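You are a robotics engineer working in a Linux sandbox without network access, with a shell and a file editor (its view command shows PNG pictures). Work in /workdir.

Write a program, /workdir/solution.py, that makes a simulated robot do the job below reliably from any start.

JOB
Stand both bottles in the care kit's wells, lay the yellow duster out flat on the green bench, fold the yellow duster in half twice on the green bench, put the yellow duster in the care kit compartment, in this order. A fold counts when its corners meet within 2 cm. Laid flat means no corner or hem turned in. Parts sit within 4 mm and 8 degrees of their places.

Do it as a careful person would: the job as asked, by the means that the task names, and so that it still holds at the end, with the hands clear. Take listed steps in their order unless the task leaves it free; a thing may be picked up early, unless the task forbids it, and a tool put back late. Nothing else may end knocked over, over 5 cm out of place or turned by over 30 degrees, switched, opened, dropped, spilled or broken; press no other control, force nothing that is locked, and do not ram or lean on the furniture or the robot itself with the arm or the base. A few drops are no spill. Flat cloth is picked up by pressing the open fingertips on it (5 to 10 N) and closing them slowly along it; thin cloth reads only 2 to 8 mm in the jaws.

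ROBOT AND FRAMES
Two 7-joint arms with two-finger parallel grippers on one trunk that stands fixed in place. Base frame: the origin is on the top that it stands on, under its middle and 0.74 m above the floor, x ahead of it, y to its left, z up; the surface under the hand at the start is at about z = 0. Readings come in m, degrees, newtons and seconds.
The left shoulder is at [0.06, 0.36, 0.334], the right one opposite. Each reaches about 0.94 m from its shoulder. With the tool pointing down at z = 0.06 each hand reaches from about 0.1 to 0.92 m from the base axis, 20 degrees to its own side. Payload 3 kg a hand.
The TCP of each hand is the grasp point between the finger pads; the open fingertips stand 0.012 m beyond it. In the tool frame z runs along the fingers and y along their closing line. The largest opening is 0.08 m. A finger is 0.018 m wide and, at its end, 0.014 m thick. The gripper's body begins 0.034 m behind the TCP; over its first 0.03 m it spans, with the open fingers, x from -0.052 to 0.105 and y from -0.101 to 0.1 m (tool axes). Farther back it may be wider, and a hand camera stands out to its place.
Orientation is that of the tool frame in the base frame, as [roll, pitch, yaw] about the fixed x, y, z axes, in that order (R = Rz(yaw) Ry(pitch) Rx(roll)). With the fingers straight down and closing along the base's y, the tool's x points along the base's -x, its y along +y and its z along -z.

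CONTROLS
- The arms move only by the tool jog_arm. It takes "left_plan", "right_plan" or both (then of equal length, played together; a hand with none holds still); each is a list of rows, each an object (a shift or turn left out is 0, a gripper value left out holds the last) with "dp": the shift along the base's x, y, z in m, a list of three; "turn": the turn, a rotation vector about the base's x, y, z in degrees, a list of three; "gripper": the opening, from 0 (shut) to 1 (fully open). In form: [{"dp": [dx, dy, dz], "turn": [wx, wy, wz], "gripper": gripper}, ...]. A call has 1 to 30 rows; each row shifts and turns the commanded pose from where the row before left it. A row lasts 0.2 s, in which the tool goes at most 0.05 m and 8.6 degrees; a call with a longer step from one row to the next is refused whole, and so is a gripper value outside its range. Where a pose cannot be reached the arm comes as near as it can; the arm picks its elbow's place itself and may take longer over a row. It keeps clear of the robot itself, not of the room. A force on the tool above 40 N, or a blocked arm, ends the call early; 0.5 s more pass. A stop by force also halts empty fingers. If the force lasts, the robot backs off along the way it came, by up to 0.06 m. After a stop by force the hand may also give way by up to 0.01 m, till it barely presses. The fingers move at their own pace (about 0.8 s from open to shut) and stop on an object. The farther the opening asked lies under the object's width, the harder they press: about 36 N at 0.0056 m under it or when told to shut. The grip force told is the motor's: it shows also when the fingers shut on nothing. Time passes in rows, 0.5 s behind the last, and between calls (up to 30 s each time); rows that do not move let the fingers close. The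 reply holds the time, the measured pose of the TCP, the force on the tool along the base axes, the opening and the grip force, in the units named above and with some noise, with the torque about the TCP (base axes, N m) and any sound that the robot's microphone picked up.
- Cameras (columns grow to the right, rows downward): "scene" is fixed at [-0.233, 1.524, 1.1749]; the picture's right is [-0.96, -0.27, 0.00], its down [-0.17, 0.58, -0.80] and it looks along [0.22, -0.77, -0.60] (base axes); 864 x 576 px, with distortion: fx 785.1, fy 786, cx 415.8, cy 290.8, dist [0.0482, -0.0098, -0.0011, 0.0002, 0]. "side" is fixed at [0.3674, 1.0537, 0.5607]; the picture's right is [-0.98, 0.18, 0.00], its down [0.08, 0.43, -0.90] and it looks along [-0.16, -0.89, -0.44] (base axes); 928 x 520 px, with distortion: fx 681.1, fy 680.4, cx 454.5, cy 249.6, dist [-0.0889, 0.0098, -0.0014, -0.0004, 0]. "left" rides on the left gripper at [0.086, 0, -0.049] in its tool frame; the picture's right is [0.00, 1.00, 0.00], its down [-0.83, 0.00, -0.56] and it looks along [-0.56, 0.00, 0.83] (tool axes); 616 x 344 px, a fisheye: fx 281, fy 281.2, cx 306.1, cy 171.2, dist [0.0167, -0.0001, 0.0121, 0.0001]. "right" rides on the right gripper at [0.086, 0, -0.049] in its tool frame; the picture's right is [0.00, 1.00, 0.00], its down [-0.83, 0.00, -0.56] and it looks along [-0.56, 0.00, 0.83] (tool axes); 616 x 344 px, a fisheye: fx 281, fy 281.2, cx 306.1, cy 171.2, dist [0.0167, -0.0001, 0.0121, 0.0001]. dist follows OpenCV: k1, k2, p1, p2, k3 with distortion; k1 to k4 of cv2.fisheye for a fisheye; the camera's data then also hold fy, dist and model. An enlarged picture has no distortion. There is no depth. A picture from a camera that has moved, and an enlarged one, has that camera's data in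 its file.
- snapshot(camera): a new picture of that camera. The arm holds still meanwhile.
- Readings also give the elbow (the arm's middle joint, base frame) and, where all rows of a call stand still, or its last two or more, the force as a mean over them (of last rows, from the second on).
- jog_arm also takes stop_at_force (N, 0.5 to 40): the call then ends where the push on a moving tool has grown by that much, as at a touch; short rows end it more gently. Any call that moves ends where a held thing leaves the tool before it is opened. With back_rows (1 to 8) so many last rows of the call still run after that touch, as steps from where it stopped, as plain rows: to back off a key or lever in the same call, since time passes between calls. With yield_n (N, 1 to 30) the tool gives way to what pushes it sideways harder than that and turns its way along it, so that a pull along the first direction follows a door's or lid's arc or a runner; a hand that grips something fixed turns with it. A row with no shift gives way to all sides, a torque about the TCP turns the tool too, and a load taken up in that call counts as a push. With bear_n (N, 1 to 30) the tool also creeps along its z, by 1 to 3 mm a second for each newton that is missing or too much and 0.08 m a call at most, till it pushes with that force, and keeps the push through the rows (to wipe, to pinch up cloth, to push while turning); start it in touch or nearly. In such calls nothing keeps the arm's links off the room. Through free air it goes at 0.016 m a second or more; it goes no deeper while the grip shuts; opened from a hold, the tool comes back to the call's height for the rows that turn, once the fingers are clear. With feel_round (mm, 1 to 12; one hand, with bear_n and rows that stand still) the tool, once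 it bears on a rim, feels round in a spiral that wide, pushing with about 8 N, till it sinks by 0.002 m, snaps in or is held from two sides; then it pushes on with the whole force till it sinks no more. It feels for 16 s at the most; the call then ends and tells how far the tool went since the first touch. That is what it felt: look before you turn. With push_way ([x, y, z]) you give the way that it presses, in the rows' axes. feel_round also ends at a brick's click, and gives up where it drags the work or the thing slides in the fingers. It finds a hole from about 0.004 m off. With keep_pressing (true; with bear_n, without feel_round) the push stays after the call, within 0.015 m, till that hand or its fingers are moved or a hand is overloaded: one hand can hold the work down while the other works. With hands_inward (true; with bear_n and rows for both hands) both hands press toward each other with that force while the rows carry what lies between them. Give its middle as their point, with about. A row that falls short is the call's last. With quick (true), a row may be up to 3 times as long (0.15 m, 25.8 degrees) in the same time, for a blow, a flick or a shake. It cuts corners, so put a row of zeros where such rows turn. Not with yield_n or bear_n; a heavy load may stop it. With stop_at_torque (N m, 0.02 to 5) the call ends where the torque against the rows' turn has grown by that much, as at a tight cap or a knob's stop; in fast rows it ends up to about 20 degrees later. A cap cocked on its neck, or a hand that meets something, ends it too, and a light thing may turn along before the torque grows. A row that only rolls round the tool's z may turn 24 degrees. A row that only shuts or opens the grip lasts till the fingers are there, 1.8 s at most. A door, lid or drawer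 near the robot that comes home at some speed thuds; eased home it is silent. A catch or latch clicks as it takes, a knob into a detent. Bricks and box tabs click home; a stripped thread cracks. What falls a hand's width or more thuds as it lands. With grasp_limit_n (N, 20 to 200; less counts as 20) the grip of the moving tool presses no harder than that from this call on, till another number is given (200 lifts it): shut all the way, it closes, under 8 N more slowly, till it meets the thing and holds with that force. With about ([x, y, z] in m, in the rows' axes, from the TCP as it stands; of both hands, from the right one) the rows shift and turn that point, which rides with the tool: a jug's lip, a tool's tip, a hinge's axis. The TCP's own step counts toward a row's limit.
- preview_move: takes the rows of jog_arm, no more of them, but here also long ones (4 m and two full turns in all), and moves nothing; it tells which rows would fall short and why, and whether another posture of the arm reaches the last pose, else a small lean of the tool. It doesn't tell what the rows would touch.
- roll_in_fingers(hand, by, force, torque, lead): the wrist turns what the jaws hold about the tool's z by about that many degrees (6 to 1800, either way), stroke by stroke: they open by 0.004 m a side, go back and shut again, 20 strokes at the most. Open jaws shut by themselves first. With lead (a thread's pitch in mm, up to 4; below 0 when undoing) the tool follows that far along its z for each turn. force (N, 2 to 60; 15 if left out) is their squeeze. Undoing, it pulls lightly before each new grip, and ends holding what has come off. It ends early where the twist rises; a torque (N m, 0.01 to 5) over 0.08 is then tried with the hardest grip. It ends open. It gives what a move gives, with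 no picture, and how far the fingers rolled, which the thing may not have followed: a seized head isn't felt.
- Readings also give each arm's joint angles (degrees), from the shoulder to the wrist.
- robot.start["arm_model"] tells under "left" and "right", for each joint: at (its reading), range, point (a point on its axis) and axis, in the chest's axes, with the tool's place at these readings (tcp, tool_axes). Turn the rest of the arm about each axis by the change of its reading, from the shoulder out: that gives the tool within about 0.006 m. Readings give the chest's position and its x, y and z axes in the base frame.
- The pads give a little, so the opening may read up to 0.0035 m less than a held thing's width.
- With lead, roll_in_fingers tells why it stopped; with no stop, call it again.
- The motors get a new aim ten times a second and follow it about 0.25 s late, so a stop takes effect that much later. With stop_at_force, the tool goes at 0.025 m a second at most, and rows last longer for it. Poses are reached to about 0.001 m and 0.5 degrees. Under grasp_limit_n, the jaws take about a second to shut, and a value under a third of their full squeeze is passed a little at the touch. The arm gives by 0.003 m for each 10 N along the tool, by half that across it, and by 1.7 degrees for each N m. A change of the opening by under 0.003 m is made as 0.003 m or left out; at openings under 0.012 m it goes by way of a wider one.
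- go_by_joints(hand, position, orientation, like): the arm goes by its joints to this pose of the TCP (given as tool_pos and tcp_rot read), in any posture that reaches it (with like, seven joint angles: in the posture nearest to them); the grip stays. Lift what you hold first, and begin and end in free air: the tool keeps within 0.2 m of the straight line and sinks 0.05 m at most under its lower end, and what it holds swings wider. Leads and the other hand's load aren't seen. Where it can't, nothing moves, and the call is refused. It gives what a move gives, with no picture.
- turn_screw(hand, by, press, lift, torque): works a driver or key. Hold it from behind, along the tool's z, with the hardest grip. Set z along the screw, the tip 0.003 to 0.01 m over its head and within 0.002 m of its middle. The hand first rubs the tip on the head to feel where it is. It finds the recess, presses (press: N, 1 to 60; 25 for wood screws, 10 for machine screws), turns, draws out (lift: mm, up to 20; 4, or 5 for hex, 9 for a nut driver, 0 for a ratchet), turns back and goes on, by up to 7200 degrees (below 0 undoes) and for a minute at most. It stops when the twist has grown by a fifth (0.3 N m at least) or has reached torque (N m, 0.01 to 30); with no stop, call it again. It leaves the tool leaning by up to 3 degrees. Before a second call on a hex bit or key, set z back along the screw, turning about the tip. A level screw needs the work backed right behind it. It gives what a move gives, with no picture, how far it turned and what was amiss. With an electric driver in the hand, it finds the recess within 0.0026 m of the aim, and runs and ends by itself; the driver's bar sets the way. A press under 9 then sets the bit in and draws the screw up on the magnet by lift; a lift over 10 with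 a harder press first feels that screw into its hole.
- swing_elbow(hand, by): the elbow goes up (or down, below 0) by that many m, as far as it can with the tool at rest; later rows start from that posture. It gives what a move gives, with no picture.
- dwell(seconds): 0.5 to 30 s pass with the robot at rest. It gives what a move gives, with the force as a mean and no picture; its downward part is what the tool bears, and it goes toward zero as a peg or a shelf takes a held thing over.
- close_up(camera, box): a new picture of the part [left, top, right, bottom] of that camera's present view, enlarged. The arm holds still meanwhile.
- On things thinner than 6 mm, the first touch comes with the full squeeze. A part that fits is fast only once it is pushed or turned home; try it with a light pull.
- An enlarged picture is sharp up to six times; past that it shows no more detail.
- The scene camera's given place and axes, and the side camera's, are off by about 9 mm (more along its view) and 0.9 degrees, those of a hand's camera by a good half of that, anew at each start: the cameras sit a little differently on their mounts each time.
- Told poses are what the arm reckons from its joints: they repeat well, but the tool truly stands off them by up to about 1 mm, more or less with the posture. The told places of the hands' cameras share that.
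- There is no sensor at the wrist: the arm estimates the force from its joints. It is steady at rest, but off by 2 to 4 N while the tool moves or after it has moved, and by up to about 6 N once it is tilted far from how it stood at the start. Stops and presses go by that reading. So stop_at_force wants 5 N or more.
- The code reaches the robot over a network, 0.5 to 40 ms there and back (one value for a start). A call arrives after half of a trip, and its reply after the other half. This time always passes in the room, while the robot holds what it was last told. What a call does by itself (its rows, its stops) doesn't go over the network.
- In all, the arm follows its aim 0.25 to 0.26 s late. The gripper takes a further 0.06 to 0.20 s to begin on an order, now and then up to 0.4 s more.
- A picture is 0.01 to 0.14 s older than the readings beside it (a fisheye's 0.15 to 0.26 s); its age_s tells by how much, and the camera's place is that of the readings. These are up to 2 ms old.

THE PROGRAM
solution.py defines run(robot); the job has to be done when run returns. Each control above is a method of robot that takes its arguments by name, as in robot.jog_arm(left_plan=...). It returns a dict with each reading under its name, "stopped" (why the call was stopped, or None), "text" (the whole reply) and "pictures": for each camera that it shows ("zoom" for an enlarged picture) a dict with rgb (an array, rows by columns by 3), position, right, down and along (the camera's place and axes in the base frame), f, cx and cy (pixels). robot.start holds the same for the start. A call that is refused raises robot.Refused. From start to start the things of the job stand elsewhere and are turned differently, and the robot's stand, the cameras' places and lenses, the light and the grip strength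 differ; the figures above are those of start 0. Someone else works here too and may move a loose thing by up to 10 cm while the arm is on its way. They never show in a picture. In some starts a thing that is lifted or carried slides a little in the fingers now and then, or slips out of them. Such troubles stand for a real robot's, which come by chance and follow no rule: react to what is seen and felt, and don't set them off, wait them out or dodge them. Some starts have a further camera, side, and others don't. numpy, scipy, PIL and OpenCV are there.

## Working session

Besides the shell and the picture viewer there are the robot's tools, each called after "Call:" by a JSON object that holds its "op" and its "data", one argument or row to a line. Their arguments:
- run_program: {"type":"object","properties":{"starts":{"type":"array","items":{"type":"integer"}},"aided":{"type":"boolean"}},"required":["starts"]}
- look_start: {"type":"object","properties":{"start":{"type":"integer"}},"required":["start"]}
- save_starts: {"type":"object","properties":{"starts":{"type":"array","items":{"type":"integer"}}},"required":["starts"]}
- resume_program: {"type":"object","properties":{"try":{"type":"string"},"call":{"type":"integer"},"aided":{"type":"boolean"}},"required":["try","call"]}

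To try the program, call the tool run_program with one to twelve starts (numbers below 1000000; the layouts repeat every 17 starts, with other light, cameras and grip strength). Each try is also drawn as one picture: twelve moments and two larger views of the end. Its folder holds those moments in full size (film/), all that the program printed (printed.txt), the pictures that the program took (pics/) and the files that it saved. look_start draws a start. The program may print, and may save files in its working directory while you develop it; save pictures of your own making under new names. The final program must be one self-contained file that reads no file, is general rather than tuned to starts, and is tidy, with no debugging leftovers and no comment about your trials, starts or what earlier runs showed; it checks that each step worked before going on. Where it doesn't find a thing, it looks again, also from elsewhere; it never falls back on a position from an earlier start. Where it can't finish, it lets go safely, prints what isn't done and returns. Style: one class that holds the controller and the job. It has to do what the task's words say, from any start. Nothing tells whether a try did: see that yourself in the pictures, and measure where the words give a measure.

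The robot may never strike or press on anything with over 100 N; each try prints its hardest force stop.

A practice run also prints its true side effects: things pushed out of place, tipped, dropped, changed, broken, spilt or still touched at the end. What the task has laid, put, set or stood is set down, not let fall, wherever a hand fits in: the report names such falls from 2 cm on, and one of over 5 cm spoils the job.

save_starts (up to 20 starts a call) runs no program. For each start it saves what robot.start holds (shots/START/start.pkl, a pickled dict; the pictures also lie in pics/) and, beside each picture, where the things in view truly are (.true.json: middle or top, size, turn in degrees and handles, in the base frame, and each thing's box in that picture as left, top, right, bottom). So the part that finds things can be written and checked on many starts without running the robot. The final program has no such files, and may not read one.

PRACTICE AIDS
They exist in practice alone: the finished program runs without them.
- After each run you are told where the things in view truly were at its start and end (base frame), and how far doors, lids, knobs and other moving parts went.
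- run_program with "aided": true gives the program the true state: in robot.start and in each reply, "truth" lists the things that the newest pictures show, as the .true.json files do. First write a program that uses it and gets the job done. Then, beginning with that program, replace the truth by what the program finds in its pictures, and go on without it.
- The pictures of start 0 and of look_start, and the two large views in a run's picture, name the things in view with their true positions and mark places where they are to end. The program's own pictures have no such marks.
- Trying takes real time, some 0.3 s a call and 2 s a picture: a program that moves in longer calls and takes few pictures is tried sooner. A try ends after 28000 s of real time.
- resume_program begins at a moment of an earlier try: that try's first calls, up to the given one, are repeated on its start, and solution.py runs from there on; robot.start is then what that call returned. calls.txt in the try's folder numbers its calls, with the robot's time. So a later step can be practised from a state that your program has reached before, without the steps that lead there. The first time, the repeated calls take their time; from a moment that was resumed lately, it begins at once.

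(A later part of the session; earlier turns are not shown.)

```bash
cd /workdir; cat src/30_seeing.py src/40_bottles.py
```

```text
    # ------------------------------------------------------------------ seeing

    def picture(self, hand, target=None, width=360):
        """An enlarged view, so many pixels of the hand's camera wide, around a point if one is given."""
        camera = self.robot.start['pictures'][hand]
        size = np.array(camera['rgb'].shape[1::-1])
        middle = size * [0.5, 0.39]
        if target is not None:
            pose = self.measured(hand)
            rotation = rotation_of(pose)
            middle = pixels_of(dict(camera, place=pose[:3] + rotation.apply(CAMERA_MOUNT),
                                    axes=rotation.apply(CAMERA_AXES).T), target)
        middle = np.clip(middle, [width / 2, 40], size - [width / 2, 40])
        half = np.minimum(width / 2, np.minimum(middle, size - middle))
        box = [int(value) for value in (*(middle - half), *(middle + half))]
        view = self.robot.close_up(camera=hand, box=box)['pictures']['zoom']
        view = self.placed(dict(view, hand=hand), self.camera_error[hand])
        self.add_colours(view)
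        self.hide_fingers(view)
        return view

    @staticmethod
    def placed(view, error):
        """The view with its camera's place and axes corrected by the mounting error."""
        axes = np.array([view['right'], view['down'], view['along']], float).T
        return dict(view, place=np.array(view['position']) + axes @ error[:3],
                    axes=axes @ Rotation.from_rotvec(error[3:]).as_matrix())

    def add_colours(self, view):
        """Adds log redness, blueness and brightness, each measured against the green bench."""
        red, green, blue = np.moveaxis(np.log(blurred(view['rgb'], 0.8) + 4), 2, 0)
        colours = np.dstack([red - green, blue - green, green])
        lit = colours[::3, ::3].reshape(-1, 3)
        lit = lit[(lit[:, 2] > np.log(35)) & (lit[:, 1] < 0.05)]
        known = self.bench_colour.get(view['hand'])
        limit = np.percentile(lit[:, 0], 5) + 0.12 if known is None else known[0] + 0.12
        bench = lit[lit[:, 0] < limit]
        if known is None or len(bench) > 3000:
            self.bench_colour[view['hand']] = np.median(bench, axis=0)
        view['red'], view['blue'], view['light'] = np.moveaxis(colours - self.bench_colour[view['hand']], 2, 0)
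        view['bench'] = (view['red'] < 0.14) & (np.abs(view['blue']) < 0.17) & (view['light'] > -1.2)
        view['yellow'] = (view['blue'] < -0.33) & (view['red'] > 0.15)
        smooth = blurred(view['rgb'], 0.8) / np.exp(self.bench_colour[view['hand']][2])
        view['smooth'] = np.dstack([smooth, np.ones(smooth.shape[:2])]).astype(np.float32)

    def hide_fingers(self, view):
        """Marks the part of a view that the hand's own fingers may cover."""
        pose = self.measured(view['hand'])
        half = self.state[view['hand'] + '_opening'] / 2
        hidden = np.zeros(view['bench'].shape, np.uint8)
        for side in (-1, 1):
            corners = grid([-0.012, 0.012], side * (half + np.array([-0.002, 0.018])), [-0.04, 0.014])
            corners[:, 1] += side * 0.012 * (corners[:, 2] < 0) * (np.abs(corners[:, 1]) > half + 0.01)
            pixels = pixels_of(view, pose[:3] + rotation_of(pose).apply(corners))
            cv2.fillConvexPoly(hidden, cv2.convexHull(np.clip(pixels, -5000, 5000).astype(np.int32)), 1)
        view['hidden'] = hidden > 0
        view['smooth'][view['hidden'], 3] = 0

    def calibrate(self, views):
        """Finds how the hand cameras truly sit, so that the bench's grain agrees between views."""
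        patch, search = 36, 12
        grains = []
        for view in views:
            grain = top_view(view, blurred(view['light'], 0.8), MAP_ORIGIN, MAP_SHAPE, MAP_CELL)
            bench = top_view(view, view['bench'], MAP_ORIGIN, MAP_SHAPE, MAP_CELL) > 0.99
            bench = cv2.erode(bench.astype(np.uint8), disc(4)).astype(np.float32)
            grain = (grain - blurred(grain * bench, 3.5) / np.maximum(blurred(bench, 3.5), 1e-3)) * bench
            grains.append((np.clip(grain, -0.04, 0.04), cv2.blur(bench, (patch, patch), anchor=(0, 0)) > 0.85))
        matches = []
        for a, b in itertools.combinations(range(len(views)), 2):
            pairs = []
            for row, column in np.argwhere((grains[a][1] & grains[b][1])[::14, ::14]) * 14:
                around = grains[b][0][max(row - search, 0):row + patch + search,
                                      max(column - search, 0):column + patch + search]
                if around.shape != (patch + 2 * search,) * 2:
                    continue
                scores = cv2.matchTemplate(around, grains[a][0][row:row + patch, column:column + patch],
                                           cv2.TM_CCOEFF_NORMED)
                peak = peak_of(scores)
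                if peak is not None and scores.max() > 0.33:
                    middle = np.array([row, column]) + (patch - 1) / 2
                    pairs.append([middle, middle + peak - search])
            if len(pairs) > 3:
                points = np.pad(MAP_ORIGIN + MAP_CELL * np.array(pairs), ((0, 0), (0, 0), (0, 1)))
                matches.append([(views[i], pixels_of(views[i], points[:, k])) for k, i in enumerate((a, b))])
        spread = np.tile([0.003] * 3 + [0.005] * 3, 2)

        def misfit(scaled):
            error = dict(zip(HANDS, (scaled * spread).reshape(2, 6)))
            gaps = [np.subtract(*(on_level(self.placed(view, error[view['hand']]), pixels, 0.0)
                                  for view, pixels in match)).ravel() for match in matches]
            return np.concatenate([*gaps, scaled * 0.001])

        scaled = np.zeros(12)
        for tolerance in (0.004, 0.001):
            scaled = least_squares(misfit, scaled, loss='cauchy', f_scale=tolerance, diff_step=1e-3).x
        self.camera_error = dict(zip(HANDS, (scaled * spread).reshape(2, 6)))
        return [self.placed(view, self.camera_error[view['hand']]) for view in views]

    def kit_outline(self, cell):
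        """The kit and a margin around it, as a polygon on the map in cells of this size."""
        outline = self.on_kit(SQUARE * (KIT_HALF + 0.02))
        return np.rint((outline - MAP_ORIGIN) / cell)[:, ::-1].astype(np.int32)

    def map_bench(self, views):
        """Adds the bench that these views show to the map of free room."""
        for view in views:
            seen = top_view(view, view['bench'], MAP_ORIGIN, MAP_SHAPE, MAP_CELL) > 0.5
            self.free |= cv2.morphologyEx(seen.astype(np.uint8), cv2.MORPH_OPEN, disc(3)) > 0
        _, parts, stats, _ = cv2.connectedComponentsWithStats(self.free.astype(np.uint8))
        bench = parts == 1 + np.argmax(stats[1:, cv2.CC_STAT_AREA])
        self.walls = (MAP_ORIGIN[0] + MAP_CELL * np.flatnonzero(bench.sum(axis=1) > 40)[-1] - 0.008,
                      MAP_ORIGIN[1] + MAP_CELL * np.flatnonzero(bench.sum(axis=0) > 40)[0] + 0.008)
        free = (bench & ~self.overhang).astype(np.uint8)
        if self.kit is not None:
            cv2.fillPoly(free, [self.kit_outline(MAP_CELL)], 1)
        for place, _ in self.bottles.values():
            cv2.circle(free, np.rint((place - MAP_ORIGIN) / MAP_CELL)[::-1].astype(int).tolist(), 25, 1, -1)
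        cloth = max((self.cloth_mask(view, MAP_CELL) for view in views), key=np.sum)
        self.free |= cv2.dilate(cloth, disc(3)) > 0
        free = cv2.morphologyEx(free | cv2.dilate(cloth, disc(3)), cv2.MORPH_CLOSE, disc(4))
        self.room = cv2.distanceTransform(free, cv2.DIST_L2, 5) * MAP_CELL

    def map_overhangs(self, views):
        """Marks the brush's red handle, which juts out over bench that is seen to be free."""
        votes = sum(top_view(view, view['red'] > 0.66, MAP_ORIGIN, MAP_SHAPE, MAP_CELL, HANDLE_HEIGHT) for view in views)
        votes[:round((self.walls[0] - 0.13 - MAP_ORIGIN[0]) / MAP_CELL)] = 0
        self.overhang = cv2.dilate((votes > 2.5).astype(np.uint8), disc(2)) > 0

    def cloth_mask(self, view, cell):
        """The duster's silhouette on the map, in cells of this size."""
        shape = np.rint(np.array(MAP_SHAPE) * MAP_CELL / cell).astype(int)
        yellow = top_view(view, view['yellow'], MAP_ORIGIN, shape, cell, 0.002) > 0.5
        bench = top_view(view, view['bench'], MAP_ORIGIN, shape, cell, 0.002) > 0.5
        if self.kit is not None:
            bench = cv2.fillPoly(bench.astype(np.uint8), [self.kit_outline(cell)], 1)
        count, parts, stats, _ = cv2.connectedComponentsWithStats(yellow.astype(np.uint8))
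        mask = np.zeros(shape, np.uint8)
        for part in 1 + np.argsort(-stats[1:, cv2.CC_STAT_AREA])[:min(count - 1, 4)]:
            piece = (parts == part).astype(np.uint8)
            rim = cv2.dilate(piece, disc(round(0.01 / cell))) > cv2.dilate(piece, disc(round(0.004 / cell)))
            if piece.sum() * cell ** 2 > 0.004 and bench[rim].mean() > 0.4:
                outlines, _ = cv2.findContours(piece, cv2.RETR_EXTERNAL, cv2.CHAIN_APPROX_NONE)
                return cv2.drawContours(mask, outlines, -1, 1, -1)
        return mask

    def find_kit(self, views):
        """The kit's (x, y, yaw) from its red floor and its outline, or None."""
        floor = np.max([top_view(view, (view['red'] > 0.66) & (view['blue'] > -0.02), MAP_ORIGIN, MAP_SHAPE,
                                 MAP_CELL, KIT_FLOOR) for view in views], axis=0) > 0.5
        floor = cv2.morphologyEx(floor.astype(np.uint8), cv2.MORPH_OPEN, disc(17))
        outlines, _ = cv2.findContours(floor, cv2.RETR_EXTERNAL, cv2.CHAIN_APPROX_NONE)
        if not outlines:
            return None
        middle, size, angle = cv2.minAreaRect(max(outlines, key=cv2.contourArea))
        if not all(0.16 < side * MAP_CELL < 0.23 for side in size):
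            return None
        middle = MAP_ORIGIN + MAP_CELL * np.array(middle[::-1])
        block = grid(np.linspace(0.115, 0.155, 4), np.linspace(-0.09, 0.09, 12))

        def wood(yaw):
            points = raised(middle + turned(block, yaw), KIT_TOP)
            return sum(sampled(view, ((view['red'] > 0.28) & (view['light'] < 0.3)).astype(np.float32), points).sum()
                       for view in views)

        yaw = max(-angle + np.arange(0, 360, 90), key=wood)
        views = sorted(views, key=lambda view: np.linalg.norm(view['place'][:2] - middle))[:4]
        return self.fit_kit(views, [*(middle - turned(COMPARTMENT_MIDDLE, yaw)), wrapped(yaw)], 0.003)[0]

    @staticmethod
    def fit_kit(views, start, step):
        """Moves the kit's model onto the edges in these views."""
        ring = np.array([heading(angle) for angle in range(0, 360, 15)])
        outlines = []
        for view in views:
            camera = turned(view['place'][:2] - start[:2], -start[2])
            points = [raised(bottle['well'] + ring * (bottle['radius'] + 0.001), KIT_TOP) for bottle in BOTTLES.values()]
            normals = [ring, ring]
            for normal in np.array([[1, 0], [0, 1], [-1, 0], [0, -1]]):
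                line = (normal + np.outer(np.linspace(-0.9, 0.9, 16), across(normal))) * KIT_HALF
                points.append(raised(line, KIT_TOP if camera @ normal < np.abs(normal) @ KIT_HALF else 0.0))
                normals.append(np.tile(normal, (16, 1)))
            outlines.append((np.concatenate(points), raised(turned(np.concatenate(normals), start[2]), 0.0)))

        def score(candidates, gap):
            total = 0
            for view, (points, normals) in zip(views, outlines):
                places = np.array([kit[:2] + turned(points[:, :2], kit[2]) for kit in candidates])
                total = total + edge_strength(view, raised(places, points[:, 2]), normals, gap)
            return total / len(views)

        return climbed(score, start, (step, step, step * 400))

    @staticmethod
    def bottle_likeness(view, bottle, places, floor):
        """How well (0 to 1) the colours in a view fit this bottle standing at each place."""
        neutral = (view['red'] > 0.05) & (view['red'] < 0.45) & (view['blue'] > -0.12) & ~view['hidden']
        toward = view['place'][:2] - places
        toward /= np.linalg.norm(toward, axis=1, keepdims=True) + 1e-9

        def mean_of(image, radius, z, angles):
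            points = np.stack([places + radius * turned(toward, angle) for angle in angles], axis=1)
            return sampled(view, image.astype(np.float32), raised(points, floor + z)).mean(axis=1)

        cap = (0.006, bottle['height'] - 0.002, range(0, 360, 60))
        shoulder = (0.7 * bottle['radius'] + 0.3 * CAP_RADIUS, bottle['height'] - CAP_HEIGHT - 0.7 * SHOULDER_HEIGHT,
                    range(-75, 76, 30))
        likeness = mean_of(neutral, *cap) * mean_of(neutral if bottle['white'] else view['yellow'], *shoulder)
        cap_light = mean_of(view['light'], *cap)
        if not bottle['white']:
            return likeness * (cap_light < 0.4)
        return (likeness * mean_of(view['light'] > 0.15, *shoulder)
                * np.clip((mean_of(view['light'], *shoulder) - cap_light) / 0.4, 0, 1))

    def find_bottle(self, views, name, near=None, floor=0.0):
        """Where this bottle stands, or None; near limits the search to the reach of a nudge."""
        bottle = BOTTLES[name]
        if near is None:
            places = grid(np.arange(0.1, self.walls[0], 0.003), np.arange(self.walls[1], 0.15, 0.003))
        else:
            places = near + grid(*[np.arange(-0.13, 0.13, 0.002)] * 2)
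        likeness = np.array([self.bottle_likeness(view, bottle, places, floor) for view in views])
        best = np.argmax(likeness.sum(axis=0))
        witnesses = [view for view, like in zip(views, likeness[:, best]) if like > 0.5]
        if len(witnesses) < min(2, len(views)):
            return None
        return self.fit_bottle(witnesses, bottle, places[best], floor)[0]

    @staticmethod
    def fit_bottle(views, bottle, start, floor):
        """Moves a standing bottle's model onto the edges in these views."""
        outlines = []
        top, radius = bottle['height'], bottle['radius']
        for view in views:
            toward = view['place'][:2] - start
            points, normals = [], []
            for size, low, high in ((radius, 0.03, top - CAP_HEIGHT - SHOULDER_HEIGHT), (CAP_RADIUS, top - CAP_HEIGHT, top)):
                tangent = np.degrees(np.arccos(min(size / np.linalg.norm(toward), 1)))
                for side, z in itertools.product((-1, 1), np.linspace(low, high, 10)):
                    normals.append(heading(bearing(toward) + side * tangent))
                    points.append([*(size * normals[-1]), floor + z])
            for size, z, facing in ((CAP_RADIUS, top - 0.0005, 180), (CAP_RADIUS, top - CAP_HEIGHT, 0),
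                                    (radius, bottle['label'][1], 0)):
                for angle in np.linspace(-70, 70, 14):
                    normals.append(heading(bearing(toward) + facing + angle))
                    points.append([*(size * normals[-1]), floor + z])
            outlines.append((np.array(points), raised(normals, 0.0)))

        def score(candidates, gap):
            return np.mean([edge_strength(view, raised(candidates, 0.0)[:, None] + points, normals, gap)
                            for view, (points, normals) in zip(views, outlines)], axis=0)

        return climbed(score, start, (0.0015, 0.0015))

    def survey(self):
        """Looks over the bench from several poses with both hands, calibrates, and finds the things."""
        views = []
        for x, y, z, yaw, pitch, roll in ((0.42, 0.33, 0.4, 0, 15, 0), (0.45, 0.22, 0.33, -65, 25, 0),
                                          (0.4, 0.36, 0.3, 35, 5, 0), (0.44, 0.2, 0.36, 0, 18, 12)):
            self.move({hand: pose_of((x, side * y), z, side * yaw, pitch, side * roll) for hand, side in SIDE.items()},
                      {'rows': 1})
            views += [self.picture(hand) for hand in HANDS]
        views = self.calibrate(views)
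        self.map_bench(views)
        self.map_overhangs(views)
        self.kit = self.find_kit(views)
        for name in BOTTLES:
            place = self.find_bottle(views, name)
            if place is not None:
                self.bottles[name] = (place, 0.0)
        self.map_bench(views)

    def look_at(self, hand, target, distance=0.3, yaw=None, width=300, clear=True):
        """Takes a picture of a point from about that far, from a pose that is free and close by."""
        options = grid(np.arange(-180, 181, 15), [5, 15, 26, 36, 46], [-20, 0, 20], [distance, distance * 1.12])
        poses = np.column_stack([np.zeros((len(options), 3)), options[:, :3], np.full(len(options), FULL_OPENING)])
        sight = np.array([-np.sin(np.radians(28)), 0, np.cos(np.radians(28))])
        poses[:, :3] = target - rotation_of(poses).apply(CAMERA_MOUNT + options[:, 3:] * sight)
        aside = {OTHER[hand]: self.resting(OTHER[hand])} if clear else {}
        cost = (np.abs(poses[:, 3] - (self.aim[hand][3] if yaw is None else yaw)) / (90 if yaw is None else 30)
                + np.hypot(poses[:, 4] - 26, poses[:, 5]) / 20 + options[:, 3] / distance
                + 300 * np.maximum(0.012 - self.pair_margins({hand: poses, **aside}), 0))
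        self.travel({hand: poses[np.argmin(cost)], **aside})
        return self.picture(hand, target, width)

    # ------------------------------------------------------------------ bottles

    def plan_bottle(self, name):
        """The hand, and its poses at the bottle's cap and in the well, for carrying it upright."""
        bottle, (place, floor) = BOTTLES[name], self.bottles[name]
        well, grip = self.on_kit(bottle['well']), bottle['height'] - 0.004
        others, self.bottles = self.bottles, {key: spot for key, spot in self.bottles.items() if key != name}
        yaws, plans = np.arange(-180.0, 181.0, 10.0), []
        for hand, pitch in itertools.product(HANDS, range(-40, 65, 10)):
            picks = np.array([pose_of(place, floor + grip, yaw, pitch, opening=0.06) for yaw in yaws])
            drops = np.array([pose_of(well, KIT_FLOOR + grip, yaw, pitch, opening=0.04) for yaw in yaws])
            lacks = [np.maximum(0.011 - np.min([self.margins(hand, stage) for stage in (
                poses, changed(poses, z=poses[0, 2] + 0.04), drawn_back(poses, 0.05))], axis=0), 0)
                for poses in (picks, drops)]
            cost = (300 * np.add.outer(*lacks) + np.abs(np.subtract.outer(yaws, yaws)) / 150
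                    + np.abs(yaws - self.aim[hand][3])[:, None] / 200 + abs(pitch) / (40 if pitch > 0 else 25)
                    + (1.5 if hand == LEFT else 0))
            pick, drop = np.unravel_index(np.argmin(cost), cost.shape)
            plans.append((cost.min(), hand, picks[pick], drops[drop]))
        self.bottles = others
        return min(plans, key=lambda plan: plan[0])[1:]

    def take_bottle(self, name):
        """Grips the bottle by its cap. Returns the hand and its pose in the well, or None."""
        hand, pick, drop = self.plan_bottle(name)
        self.travel({hand: changed(drawn_back(pick, 0.05), opening=FULL_OPENING), OTHER[hand]: self.resting(OTHER[hand])})
        place, floor = self.bottles.pop(name)
        seen = self.find_bottle([self.picture(hand, pick[:3] - [0, 0, 0.03], 260)], name, place, floor)
        if seen is None:
            return None
        if np.linalg.norm(seen - place) > 0.015:
            self.bottles[name] = (seen, floor)
            return None
        pick = changed(pick, xy=seen)
        if self.move({hand: drawn_back(pick, 0.035)}, {hand: pick, 'step': 0.02}, {'rows': 1}):
            self.move({hand: changed(pick, opening=0.03)}, {hand: changed(pick, opening=0.0)}, {'rows': 1})
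        if self.holds_cap(hand):
            return hand, drop
        self.let_go(hand, 0.06)
        return None

    def holds_cap(self, hand):
        return abs(self.state[hand + '_opening'] - 2 * CAP_RADIUS) < 0.005 and self.aim[hand][6] == 0

    def let_go(self, hand, opening):
        """Opens the jaws where they are and draws the hand back."""
        self.load.pop(hand, None)
        pose = changed(self.aim[hand], opening=opening)
        self.move({hand: pose}, {hand: drawn_back(pose, 0.05), 'step': 0.025}, {'rows': 1})

    def set_in_well(self, hand, name, drop):
        """Carries the held bottle low to its well and eases it in."""
        bottle, seated = BOTTLES[name], drop[2]
        self.load[hand] = np.array([[0, 0, -depth, bottle['radius']]
                                    for depth in (0.03, 0.055, bottle['height'] - bottle['radius'] - 0.006)])
        over = changed(drop, z=seated + KIT_TOP - KIT_FLOOR + 0.008, opening=0.0)
        aside = changed(over, xy=over[:2] + (0.035 + 0.0004 * max(over[4], 0)) * heading(over[3]))
        if self.margins(hand, aside)[0] < 0:
            aside = over
        self.travel({hand: aside}, over[2], step=0.03)
        view = self.picture(hand, raised(over[:2], KIT_TOP), 320)
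        self.kit, score = self.fit_kit([view], self.kit, 0.001)
        log('kit', self.kit, score, 'aside', aside[:2] - over[:2])
        over = changed(over, xy=self.on_kit(bottle['well']))
        self.move({hand: over}, {'rows': 1})
        self.move({hand: changed(over, z=seated - 0.002)}, step=0.005, stop_at_force=6)
        log('RES first', name, self.aim[hand][2] - seated, over)
        if self.aim[hand][2] > seated + 0.012:
            self.move({hand: self.aim[hand], 'rows': 2}, bear_n=10, feel_round=4, push_way=[0, 0, -1])
            log('RES felt', name, self.aim[hand][2] - seated, self.aim[hand][:2] - over[:2])

    def look_for_bottle(self, name, near):
        """Looks for a bottle from above where it last was, then from elsewhere."""
        views = []
        for target, yaw in ((near, None), (near, 60), (self.kit[:2], 0), ((0.42, -0.15), 0)):
            views.append(self.look_at(RIGHT, raised(target, 0.05), 0.33, yaw, 360))
            place = self.find_bottle(views[-2:], name, near if len(views) < 3 else None)
            if place is not None:
                self.bottles[name] = (place, 0.0)
                return
        raise Trouble('the ' + name + ' is not to be seen standing')

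    def stow_bottle(self, name):
        """Stands a bottle in its well, and sees that it stands there."""
        bottle, last = BOTTLES[name], np.array([0.45, -0.3])
        for _ in range(6):
            if name not in self.bottles:
                self.look_for_bottle(name, last)
            last = self.bottles[name][0]
            held = self.take_bottle(name)
            if not held:
                continue
            hand, drop = held
            try:
                self.set_in_well(hand, name, drop)
            except Trouble:
                if self.holds_cap(hand):
                    raise
            last = self.aim[hand][:2]
            self.let_go(hand, 0.04)
            well = self.on_kit(bottle['well'])
            if np.linalg.norm(last - well) < 0.02:
                view = self.picture(hand, raised(well, 0.07), 260)
                place = self.find_bottle([view], name, well, KIT_FLOOR)
                log('RES check', name, None if place is None else place - well)
                if place is not None and np.linalg.norm(place - well) < 0.007:
                    self.bottles[name] = (well, KIT_FLOOR)
                    return
        raise Trouble('the ' + name + ' is not in its well')
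```

```bash
cd /workdir; cat dev/lg.py dev/mont.py tmp/off.py tmp/off3.py tmp/zc.py dev/starts.py | cut -c1-400; ls runs | tr '\n' ' ' | cut -c1-1500; df -h /workdir | tail -1
```

```text
import sys,re,glob
pat=sys.argv[2] if len(sys.argv)>2 else 'RES|!!'
for f in sorted(glob.glob(sys.argv[1]+'/log.txt')):
    print('===',f.split('/')[1])
    for l in open(f):
        if 'changed by as much' in l: continue
        if re.search(pat,l):
            l=l.rstrip().replace('; the commanded pose is now the measured one','').replace(' (the readings are from after the stop)','').replace('out of reach, approached as far as the arm can','OOR').replace('the force on the tool passed its limit at','F>').replace('array','').replace('stopped in ','')
            l=re.sub(r'\s+',' ',l)
            print(l[:int(sys.argv[3]) if len(sys.argv)>3 else 220])
import sys, glob, cv2, numpy as np, os
def mont(files, out='/workdir/tmp/a.png', cols=3, w=520, h=None, labels=None):
    ims = []
    for i, f in enumerate(files):
        im = cv2.imread(f) if isinstance(f, str) else f
        s = w / im.shape[1]
        if h: s = min(s, h / im.shape[0])
        im = cv2.resize(im, None, fx=s, fy=s, interpolation=cv2.INTER_AREA if s < 1 else cv2.INTER_CUBIC)
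        lab = labels[i] if labels else ((f.split('/')[-3] if 'runs' in f and f.count('/') >= 3 else f.split('/')[-2])[-12:] + ' ' + os.path.basename(f)[:-4] if isinstance(f, str) else '')
        cv2.putText(im, lab, (3, 14), 0, 0.45, (255, 255, 255), 1, cv2.LINE_AA)
        ims.append(im)
    rows = []
    for i in range(0, len(ims), cols):
        r = ims[i:i + cols]; H = max(m.shape[0] for m in r)
        row = np.zeros((H, w * cols, 3), np.uint8)
        for j, m in enumerate(r): row[:m.shape[0], j * w:j * w + m.shape[1]] = m[:, :w]
        rows.append(row)
    cv2.imwrite(out, np.vstack(rows))
if __name__ == '__main__':
    a = sys.argv[1:]
    cols, w = int(a[0]), int(a[1])
    mont([f for g in a[2:] for f in sorted(glob.glob(g))], cols=cols, w=w, h=w)
import sys,os,pickle,glob,time,numpy as np,cv2
os.chdir('/workdir/tmp'); sys.path[:0]=['/workdir','/workdir/dev']
import solution; from solution import *
from fake import Fake
from mont import mont
def loadn(f):
    d=pickle.load(open(f,'rb')); sid=int(f.split('start')[1].split('/')[0])
    st=pickle.load(open(f'/workdir/shots/{sid if sid<20 else 0}/start.pkl','rb'))
    j=Job(Spy(Fake(st))); j.trailing=None
    j.kit,j.bottles,j.walls,j.room,j.camera_error,j.bench_colour=d['kit'],d['bottles'],d['walls'],d['room'].astype(np.float32),d['err'],d['bench']
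    j.robot.truth['yellow duster']=d['truth']
    v=d['view']; j.add_colours(v); v['smooth'][v['hidden'],3]=0
    m=j.cloth_mask(v,0.001); o=max(cv2.findContours(m,cv2.RETR_EXTERNAL,cv2.CHAIN_APPROX_NONE)[0],key=len); o=MAP_ORIGIN+0.001*o[:,0,::-1]
    j.duster=j.described(v,o)
    j.aim={h:j.resting(h) for h in HANDS}
    for h in HANDS:
        j.robot.r.s[h+'_tool_pos']=j.aim[h][:3].tolist(); j.robot.r.s[h+'_tcp_rot']=rotation_of(j.aim[h]).as_euler('xyz',degrees=True).tolist()
    j.raise_elbows=lambda:None; j.duster_place=j.duster['middle']
    return j,j.duster,d
from off import *
for f in ('012_start6/n17','012_start6/n15','012_start0/n14','012_start5/n22','012_start2/n02','012_start2/n03','012_start2/n01'):
    j,d,_=loadn(f'/workdir/runs/{f}.pkl'); t=time.time()
    print(f,j.is_flat(d),d['size'],d['fill'],[(o[3],round(o[0],2)) for o in j.hem_options(d)])
    n=[0]
    def see():
        n[0]+=1
        if n[0]>2: raise TimeUp
        return d
    j.see_duster=see
    try: j.lay_flat()
    except TimeUp: pass
    print('   t',time.time()-t)
j,d,_=loadn('/workdir/runs/012_start6/n17.pkl')
fr=d['frame']
for k in range(4): print(fr[k], j.corner_in(d['view'],fr[k]+[0.01,-0.012],np.array([unit(fr[k]-fr[k-1]),unit(fr[k]-fr[(k+1)%4])])))
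j.corners_seen=lambda e,f:e
for V in (dict(mode='towel',ahead=0),dict(mode='direct',ahead=0,lift=0.001,gap=0.013,sweep=0.05)):
    j.fold(d,(90,270),V)
    h=dict(d,frame=np.array([[0.54,0.1],[0.24,0.1],[0.24,-0.05],[0.54,-0.05]]))
    j.fold(h,(0,180),V)
h=dict(d,frame=np.array([[0.45,0.1],[0.3,0.1],[0.3,-0.05],[0.45,-0.05]]),size=np.array([.15,.15]),middle=np.array([0.375,0.025]))
for k in range(4): j.put_away(h,h['frame'][k],V)
import sys; from off import *
# zoom on the truth corners: rows = files, columns = corners
ims=[];lab=[]
for f in sys.argv[1:]:
    d=pickle.load(open(f'/workdir/runs/{f}.pkl','rb')); v=d['view']
    for k,c in enumerate(d['truth']['own_corners']):
        o=np.array(c[:2])-0.05
        im=top_view(v,v['rgb'],o,(200,200),0.0005,0.002); im=np.clip((im-60)*1.5+30,0,255).astype(np.uint8)[...,::-1].copy()
        cv2.circle(im,(100,100),3,(0,0,255),1); ims.append(im); lab.append(f"{f[9:]} c{k} z{c[2]}")
mont(ims,cols=8,w=200,labels=lab)
STARTS = {(0.5503, 0.1035, 0.286): 0, (0.548, 0.114, 0.3115): 1, (0.4896, 0.2441, 0.2997): 2, (0.5553, 0.0669, 0.2746): 3, (0.5507, 0.0892, 0.2775): 4, (0.5421, 0.1229, 0.3454): 5, (0.688, 0.0439, 0.2787): 6, (0.5425, 0.2642, 0.3113): 7, (0.6076, 0.0269, 0.3172): 8, (0.6471, 0.2633, 0.2941): 9, (0.5973, 0.1106, 0.3308): 10, (0.5456, 0.1255, 0.2842): 11, (0.4985, 0.2054, 0.3186): 12, (0.6318, 0.069
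002_start0 003_start0 003_start10 003_start13 003_start5 004_start0 004_start13 004_start3 004_start4 004_start5 004_start6 004_start8 004_start9 005_start13 006_start13 007_start13 008_start13 009_start0 009_start1 009_start12 009_start15 009_start2 009_start3 009_start4 009_start5 009_start6 009_start7 009_start8 009_start9 010_start0 010_start11 010_start13 010_start14 010_start15 010_start16 010_start3 010_start4 010_start5 010_start6 010_start8 010_start9 011_start0 011_start1 011_start11 011_start14 011_start15 011_start2 011_start3 011_start4 011_start5 011_start6 011_start7 011_start9 012_start0 012_start1 012_start11 012_start12 012_start14 012_start2 012_start3 012_start4 012_start5 012_start6 012_start7 012_start9 013_start0 013_start1 013_start11 013_start13 013_start14 013_start2 013_start3 013_start4 013_start5 013_start6 013_start7 013_start9 
/dev/vda        252G  3.9G   78G   5% /
```

```bash
cd /workdir; python3 dev/mont.py 6 300 'runs/013_start4/n*.jpg' 'runs/013_start13/n*.jpg'; cp tmp/a.png tmp/b.png; python3 dev/mont.py 6 300 'runs/013_start14/n*.jpg' 'runs/013_start2/n*.jpg'
```

```text
(no output)
```

View /workdir/tmp/b.png

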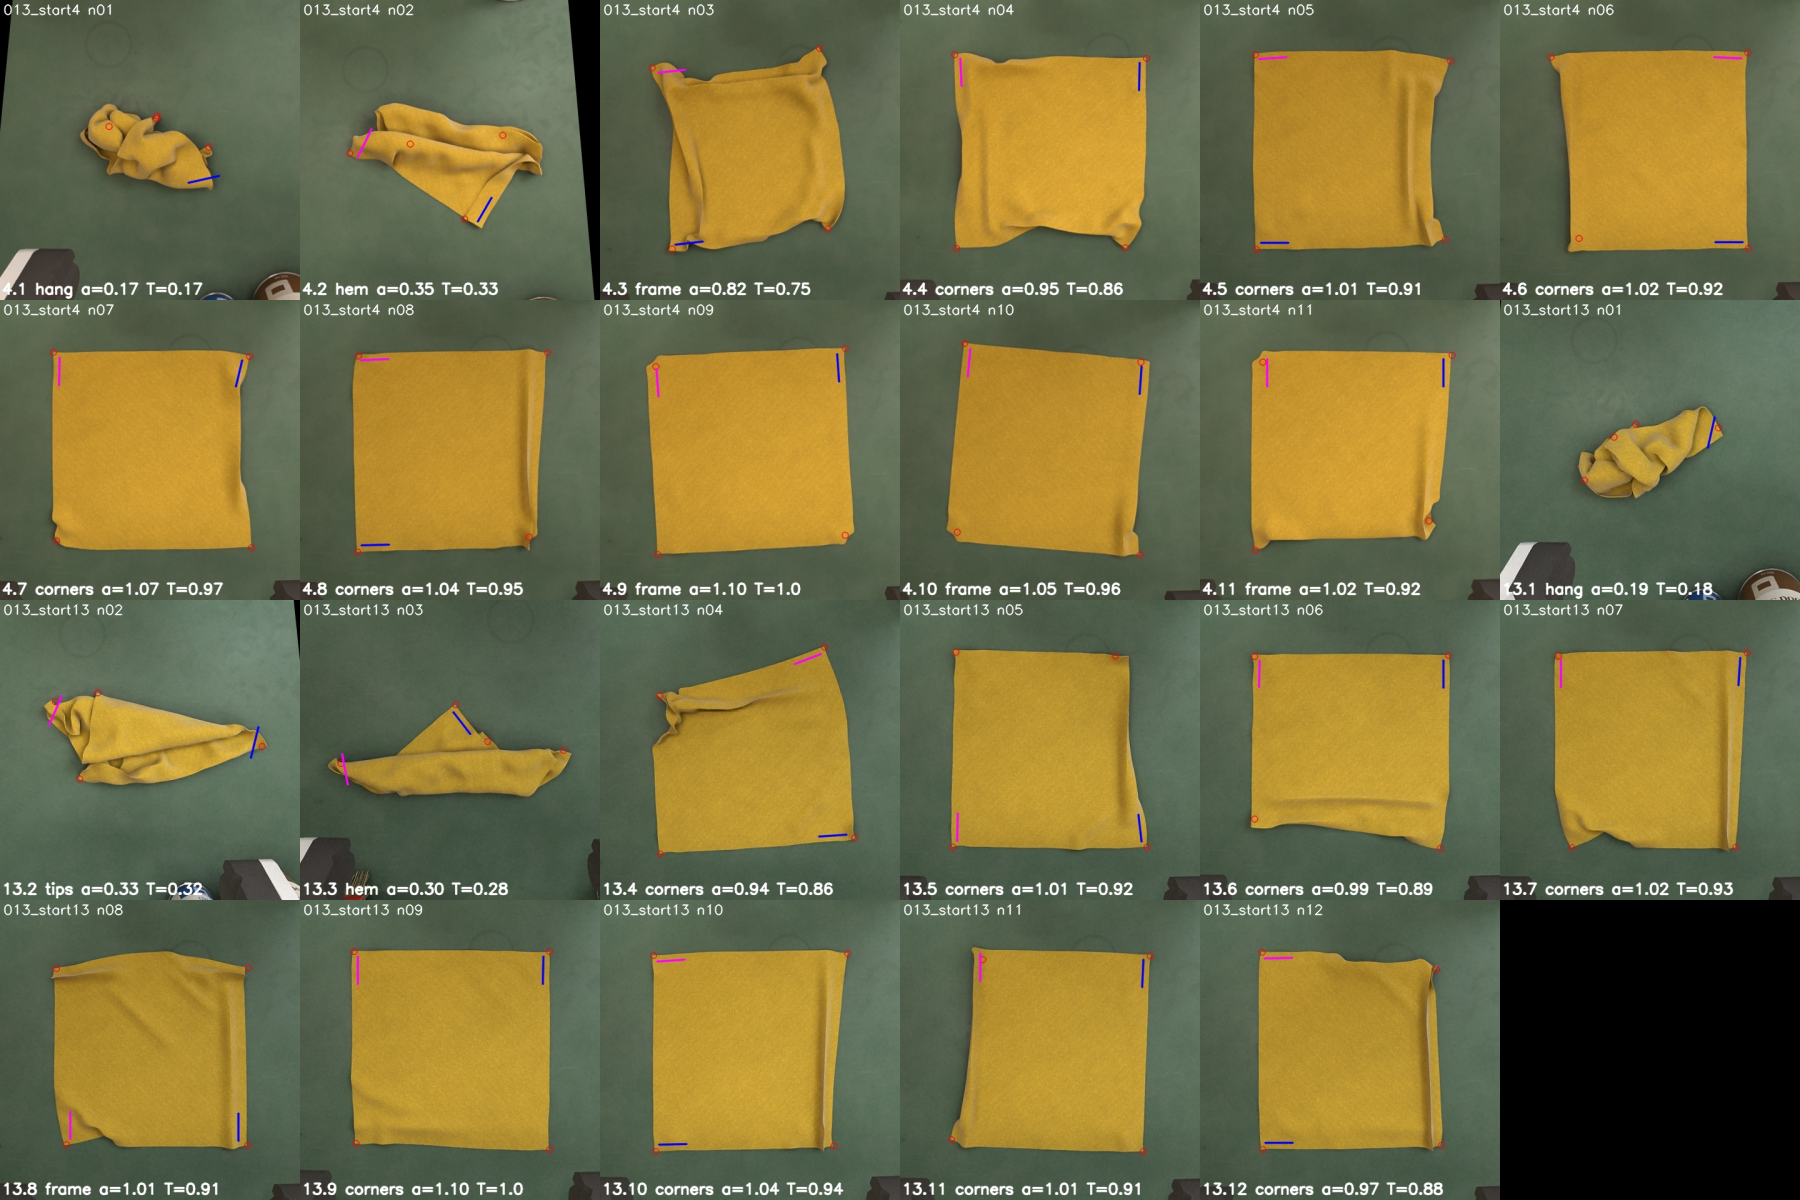

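View /workdir/tmp/a.png

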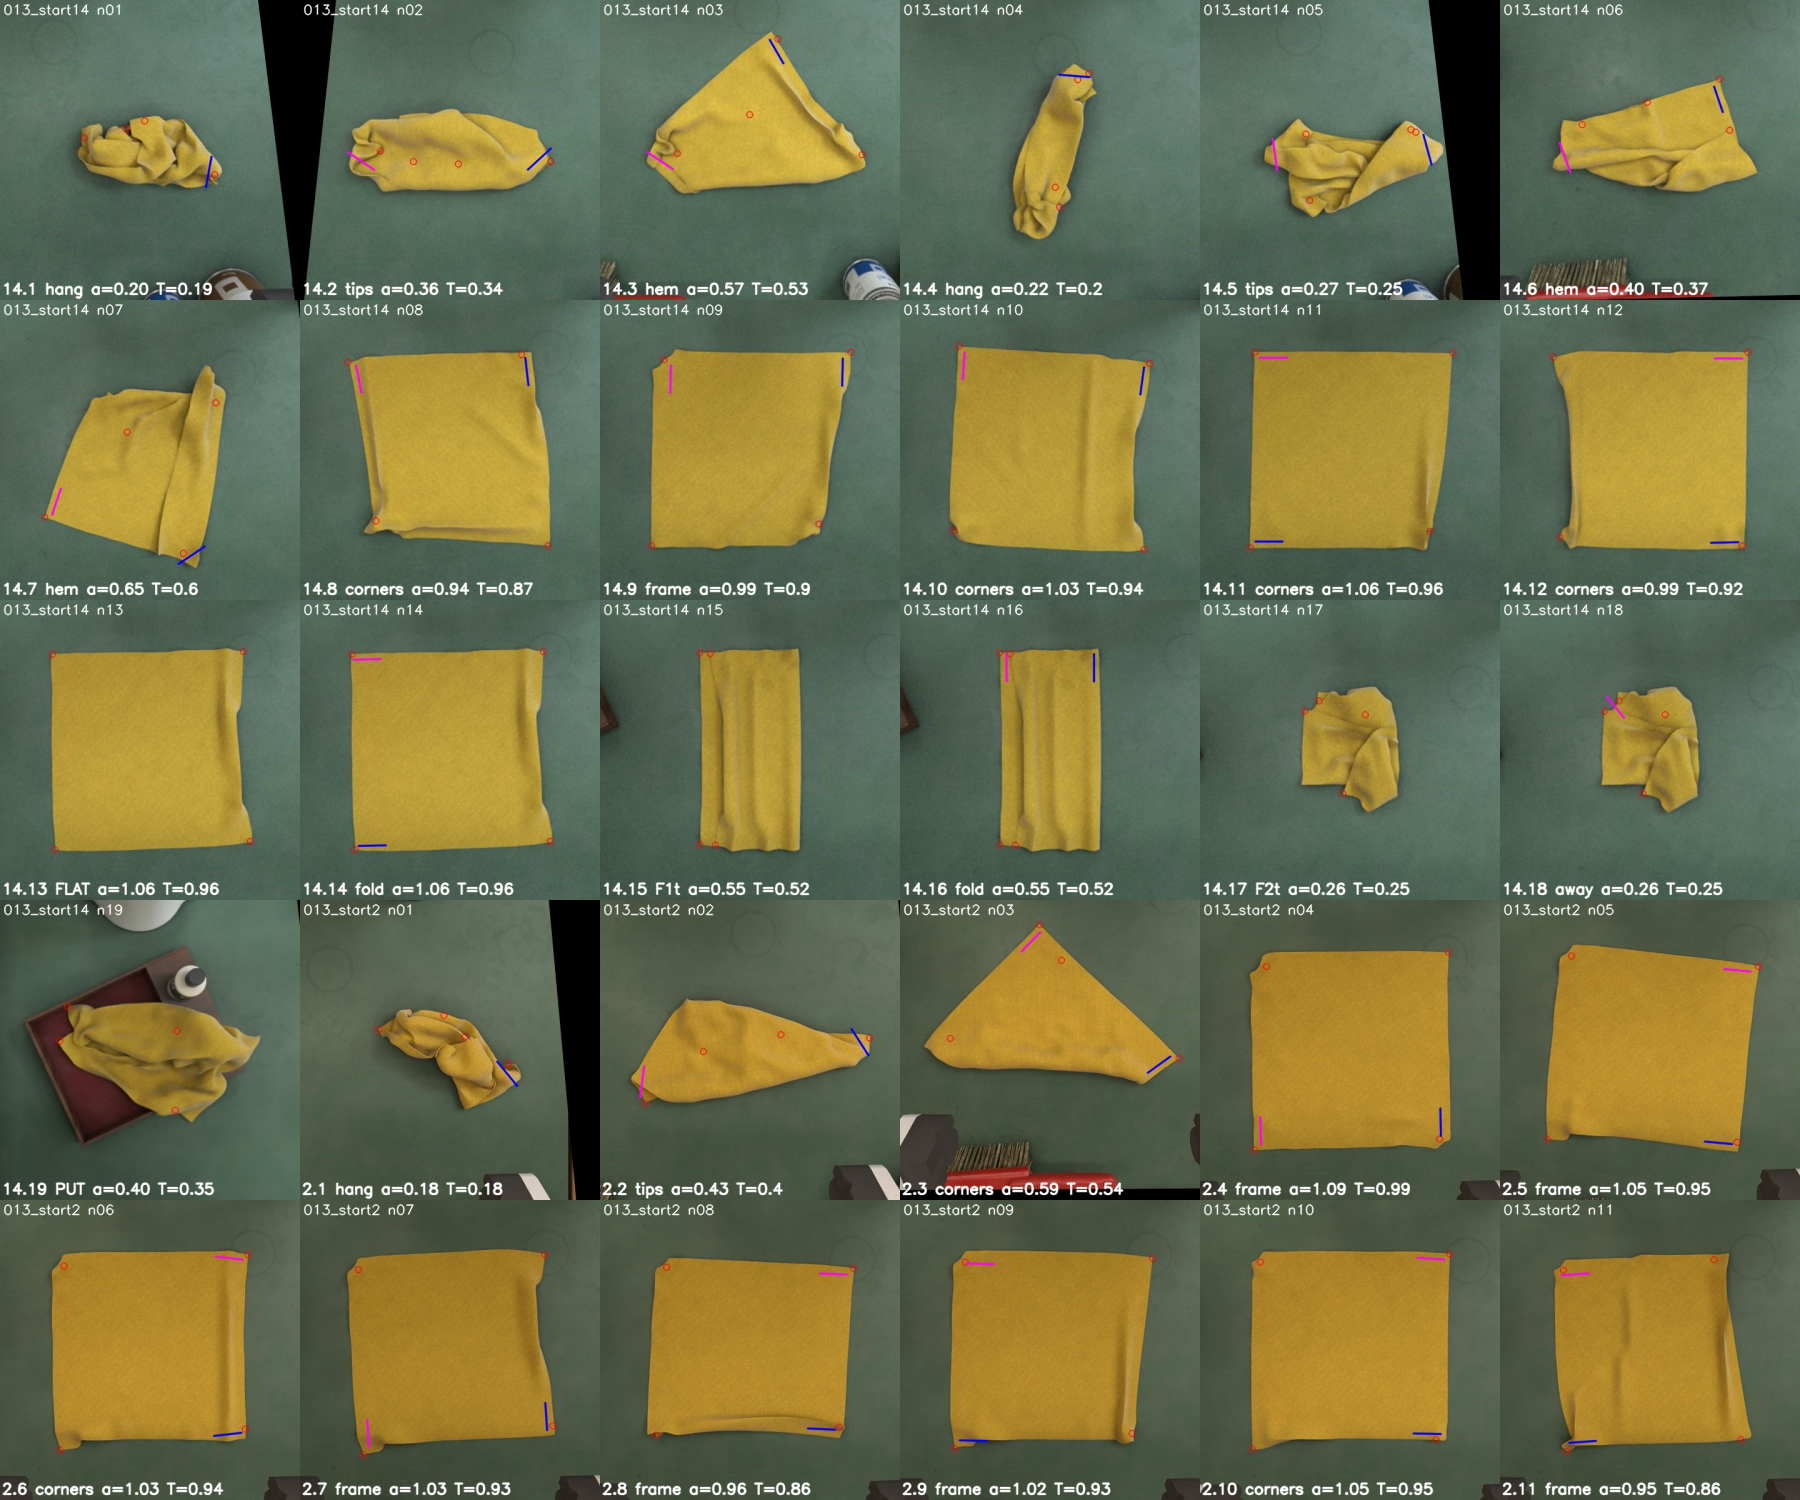

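```bash
cd /workdir/tmp; python3 zc.py 013_start2/n04 013_start2/n05 013_start2/n06 013_start2/n10 013_start4/n06 013_start4/n07 013_start4/n09 013_start4/n10 013_start13/n09 013_start13/n11; cd ..; python3 dev/lg.py 'runs/013_start13' 'RES note|flat\?' 200 | tail -14; python3 -c "import mujoco" 2>&1 | tail -1; which gcc g++ cc clang
```

```text
RES note 6 corners 5.3 0.993 0.89 call 123 rt 669
flat? [0.307 0.319] 0.934 [0.008 0.025 0.019 0.005]
RES note 7 corners 5.3 1.016 0.93 call 143 rt 771
flat? [0.31 0.317] 0.922 [0.026 0.027 0.019 0.007]
RES note 8 frame 1.7 1.007 0.91 call 156 rt 815
flat? [0.319 0.32 ] 0.97 [0.005 0.014 0.004 0.004]
RES note 9 corners 5.3 1.099 1.0 call 176 rt 915
flat? [0.314 0.319] 0.929 [0.006 0.008 0.003 0.029]
RES note 10 corners 0.7 1.035 0.94 call 194 rt 1014
flat? [0.309 0.321] 0.914 [0.024 0.011 0.005 0.003]
RES note 11 corners 5.2 1.006 0.91 call 213 rt 1088
flat? [0.295 0.318] 0.934 [0.028 0.006 0.005 0.008]
RES note 12 corners 0.7 0.974 0.88 call 234 rt 1207
flat? [0.307 0.322] 0.879 [0.027 0.008 0.028 0.006]which: no gcc in (/usr/local/sbin:/usr/local/bin:/usr/sbin:/usr/bin:/sbin:/bin)
which: no g++ in (/usr/local/sbin:/usr/local/bin:/usr/sbin:/usr/bin:/sbin:/bin)
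which: no cc in (/usr/local/sbin:/usr/local/bin:/usr/sbin:/usr/bin:/sbin:/bin)
which: no clang in (/usr/local/sbin:/usr/local/bin:/usr/sbin:/usr/bin:/sbin:/bin)
```

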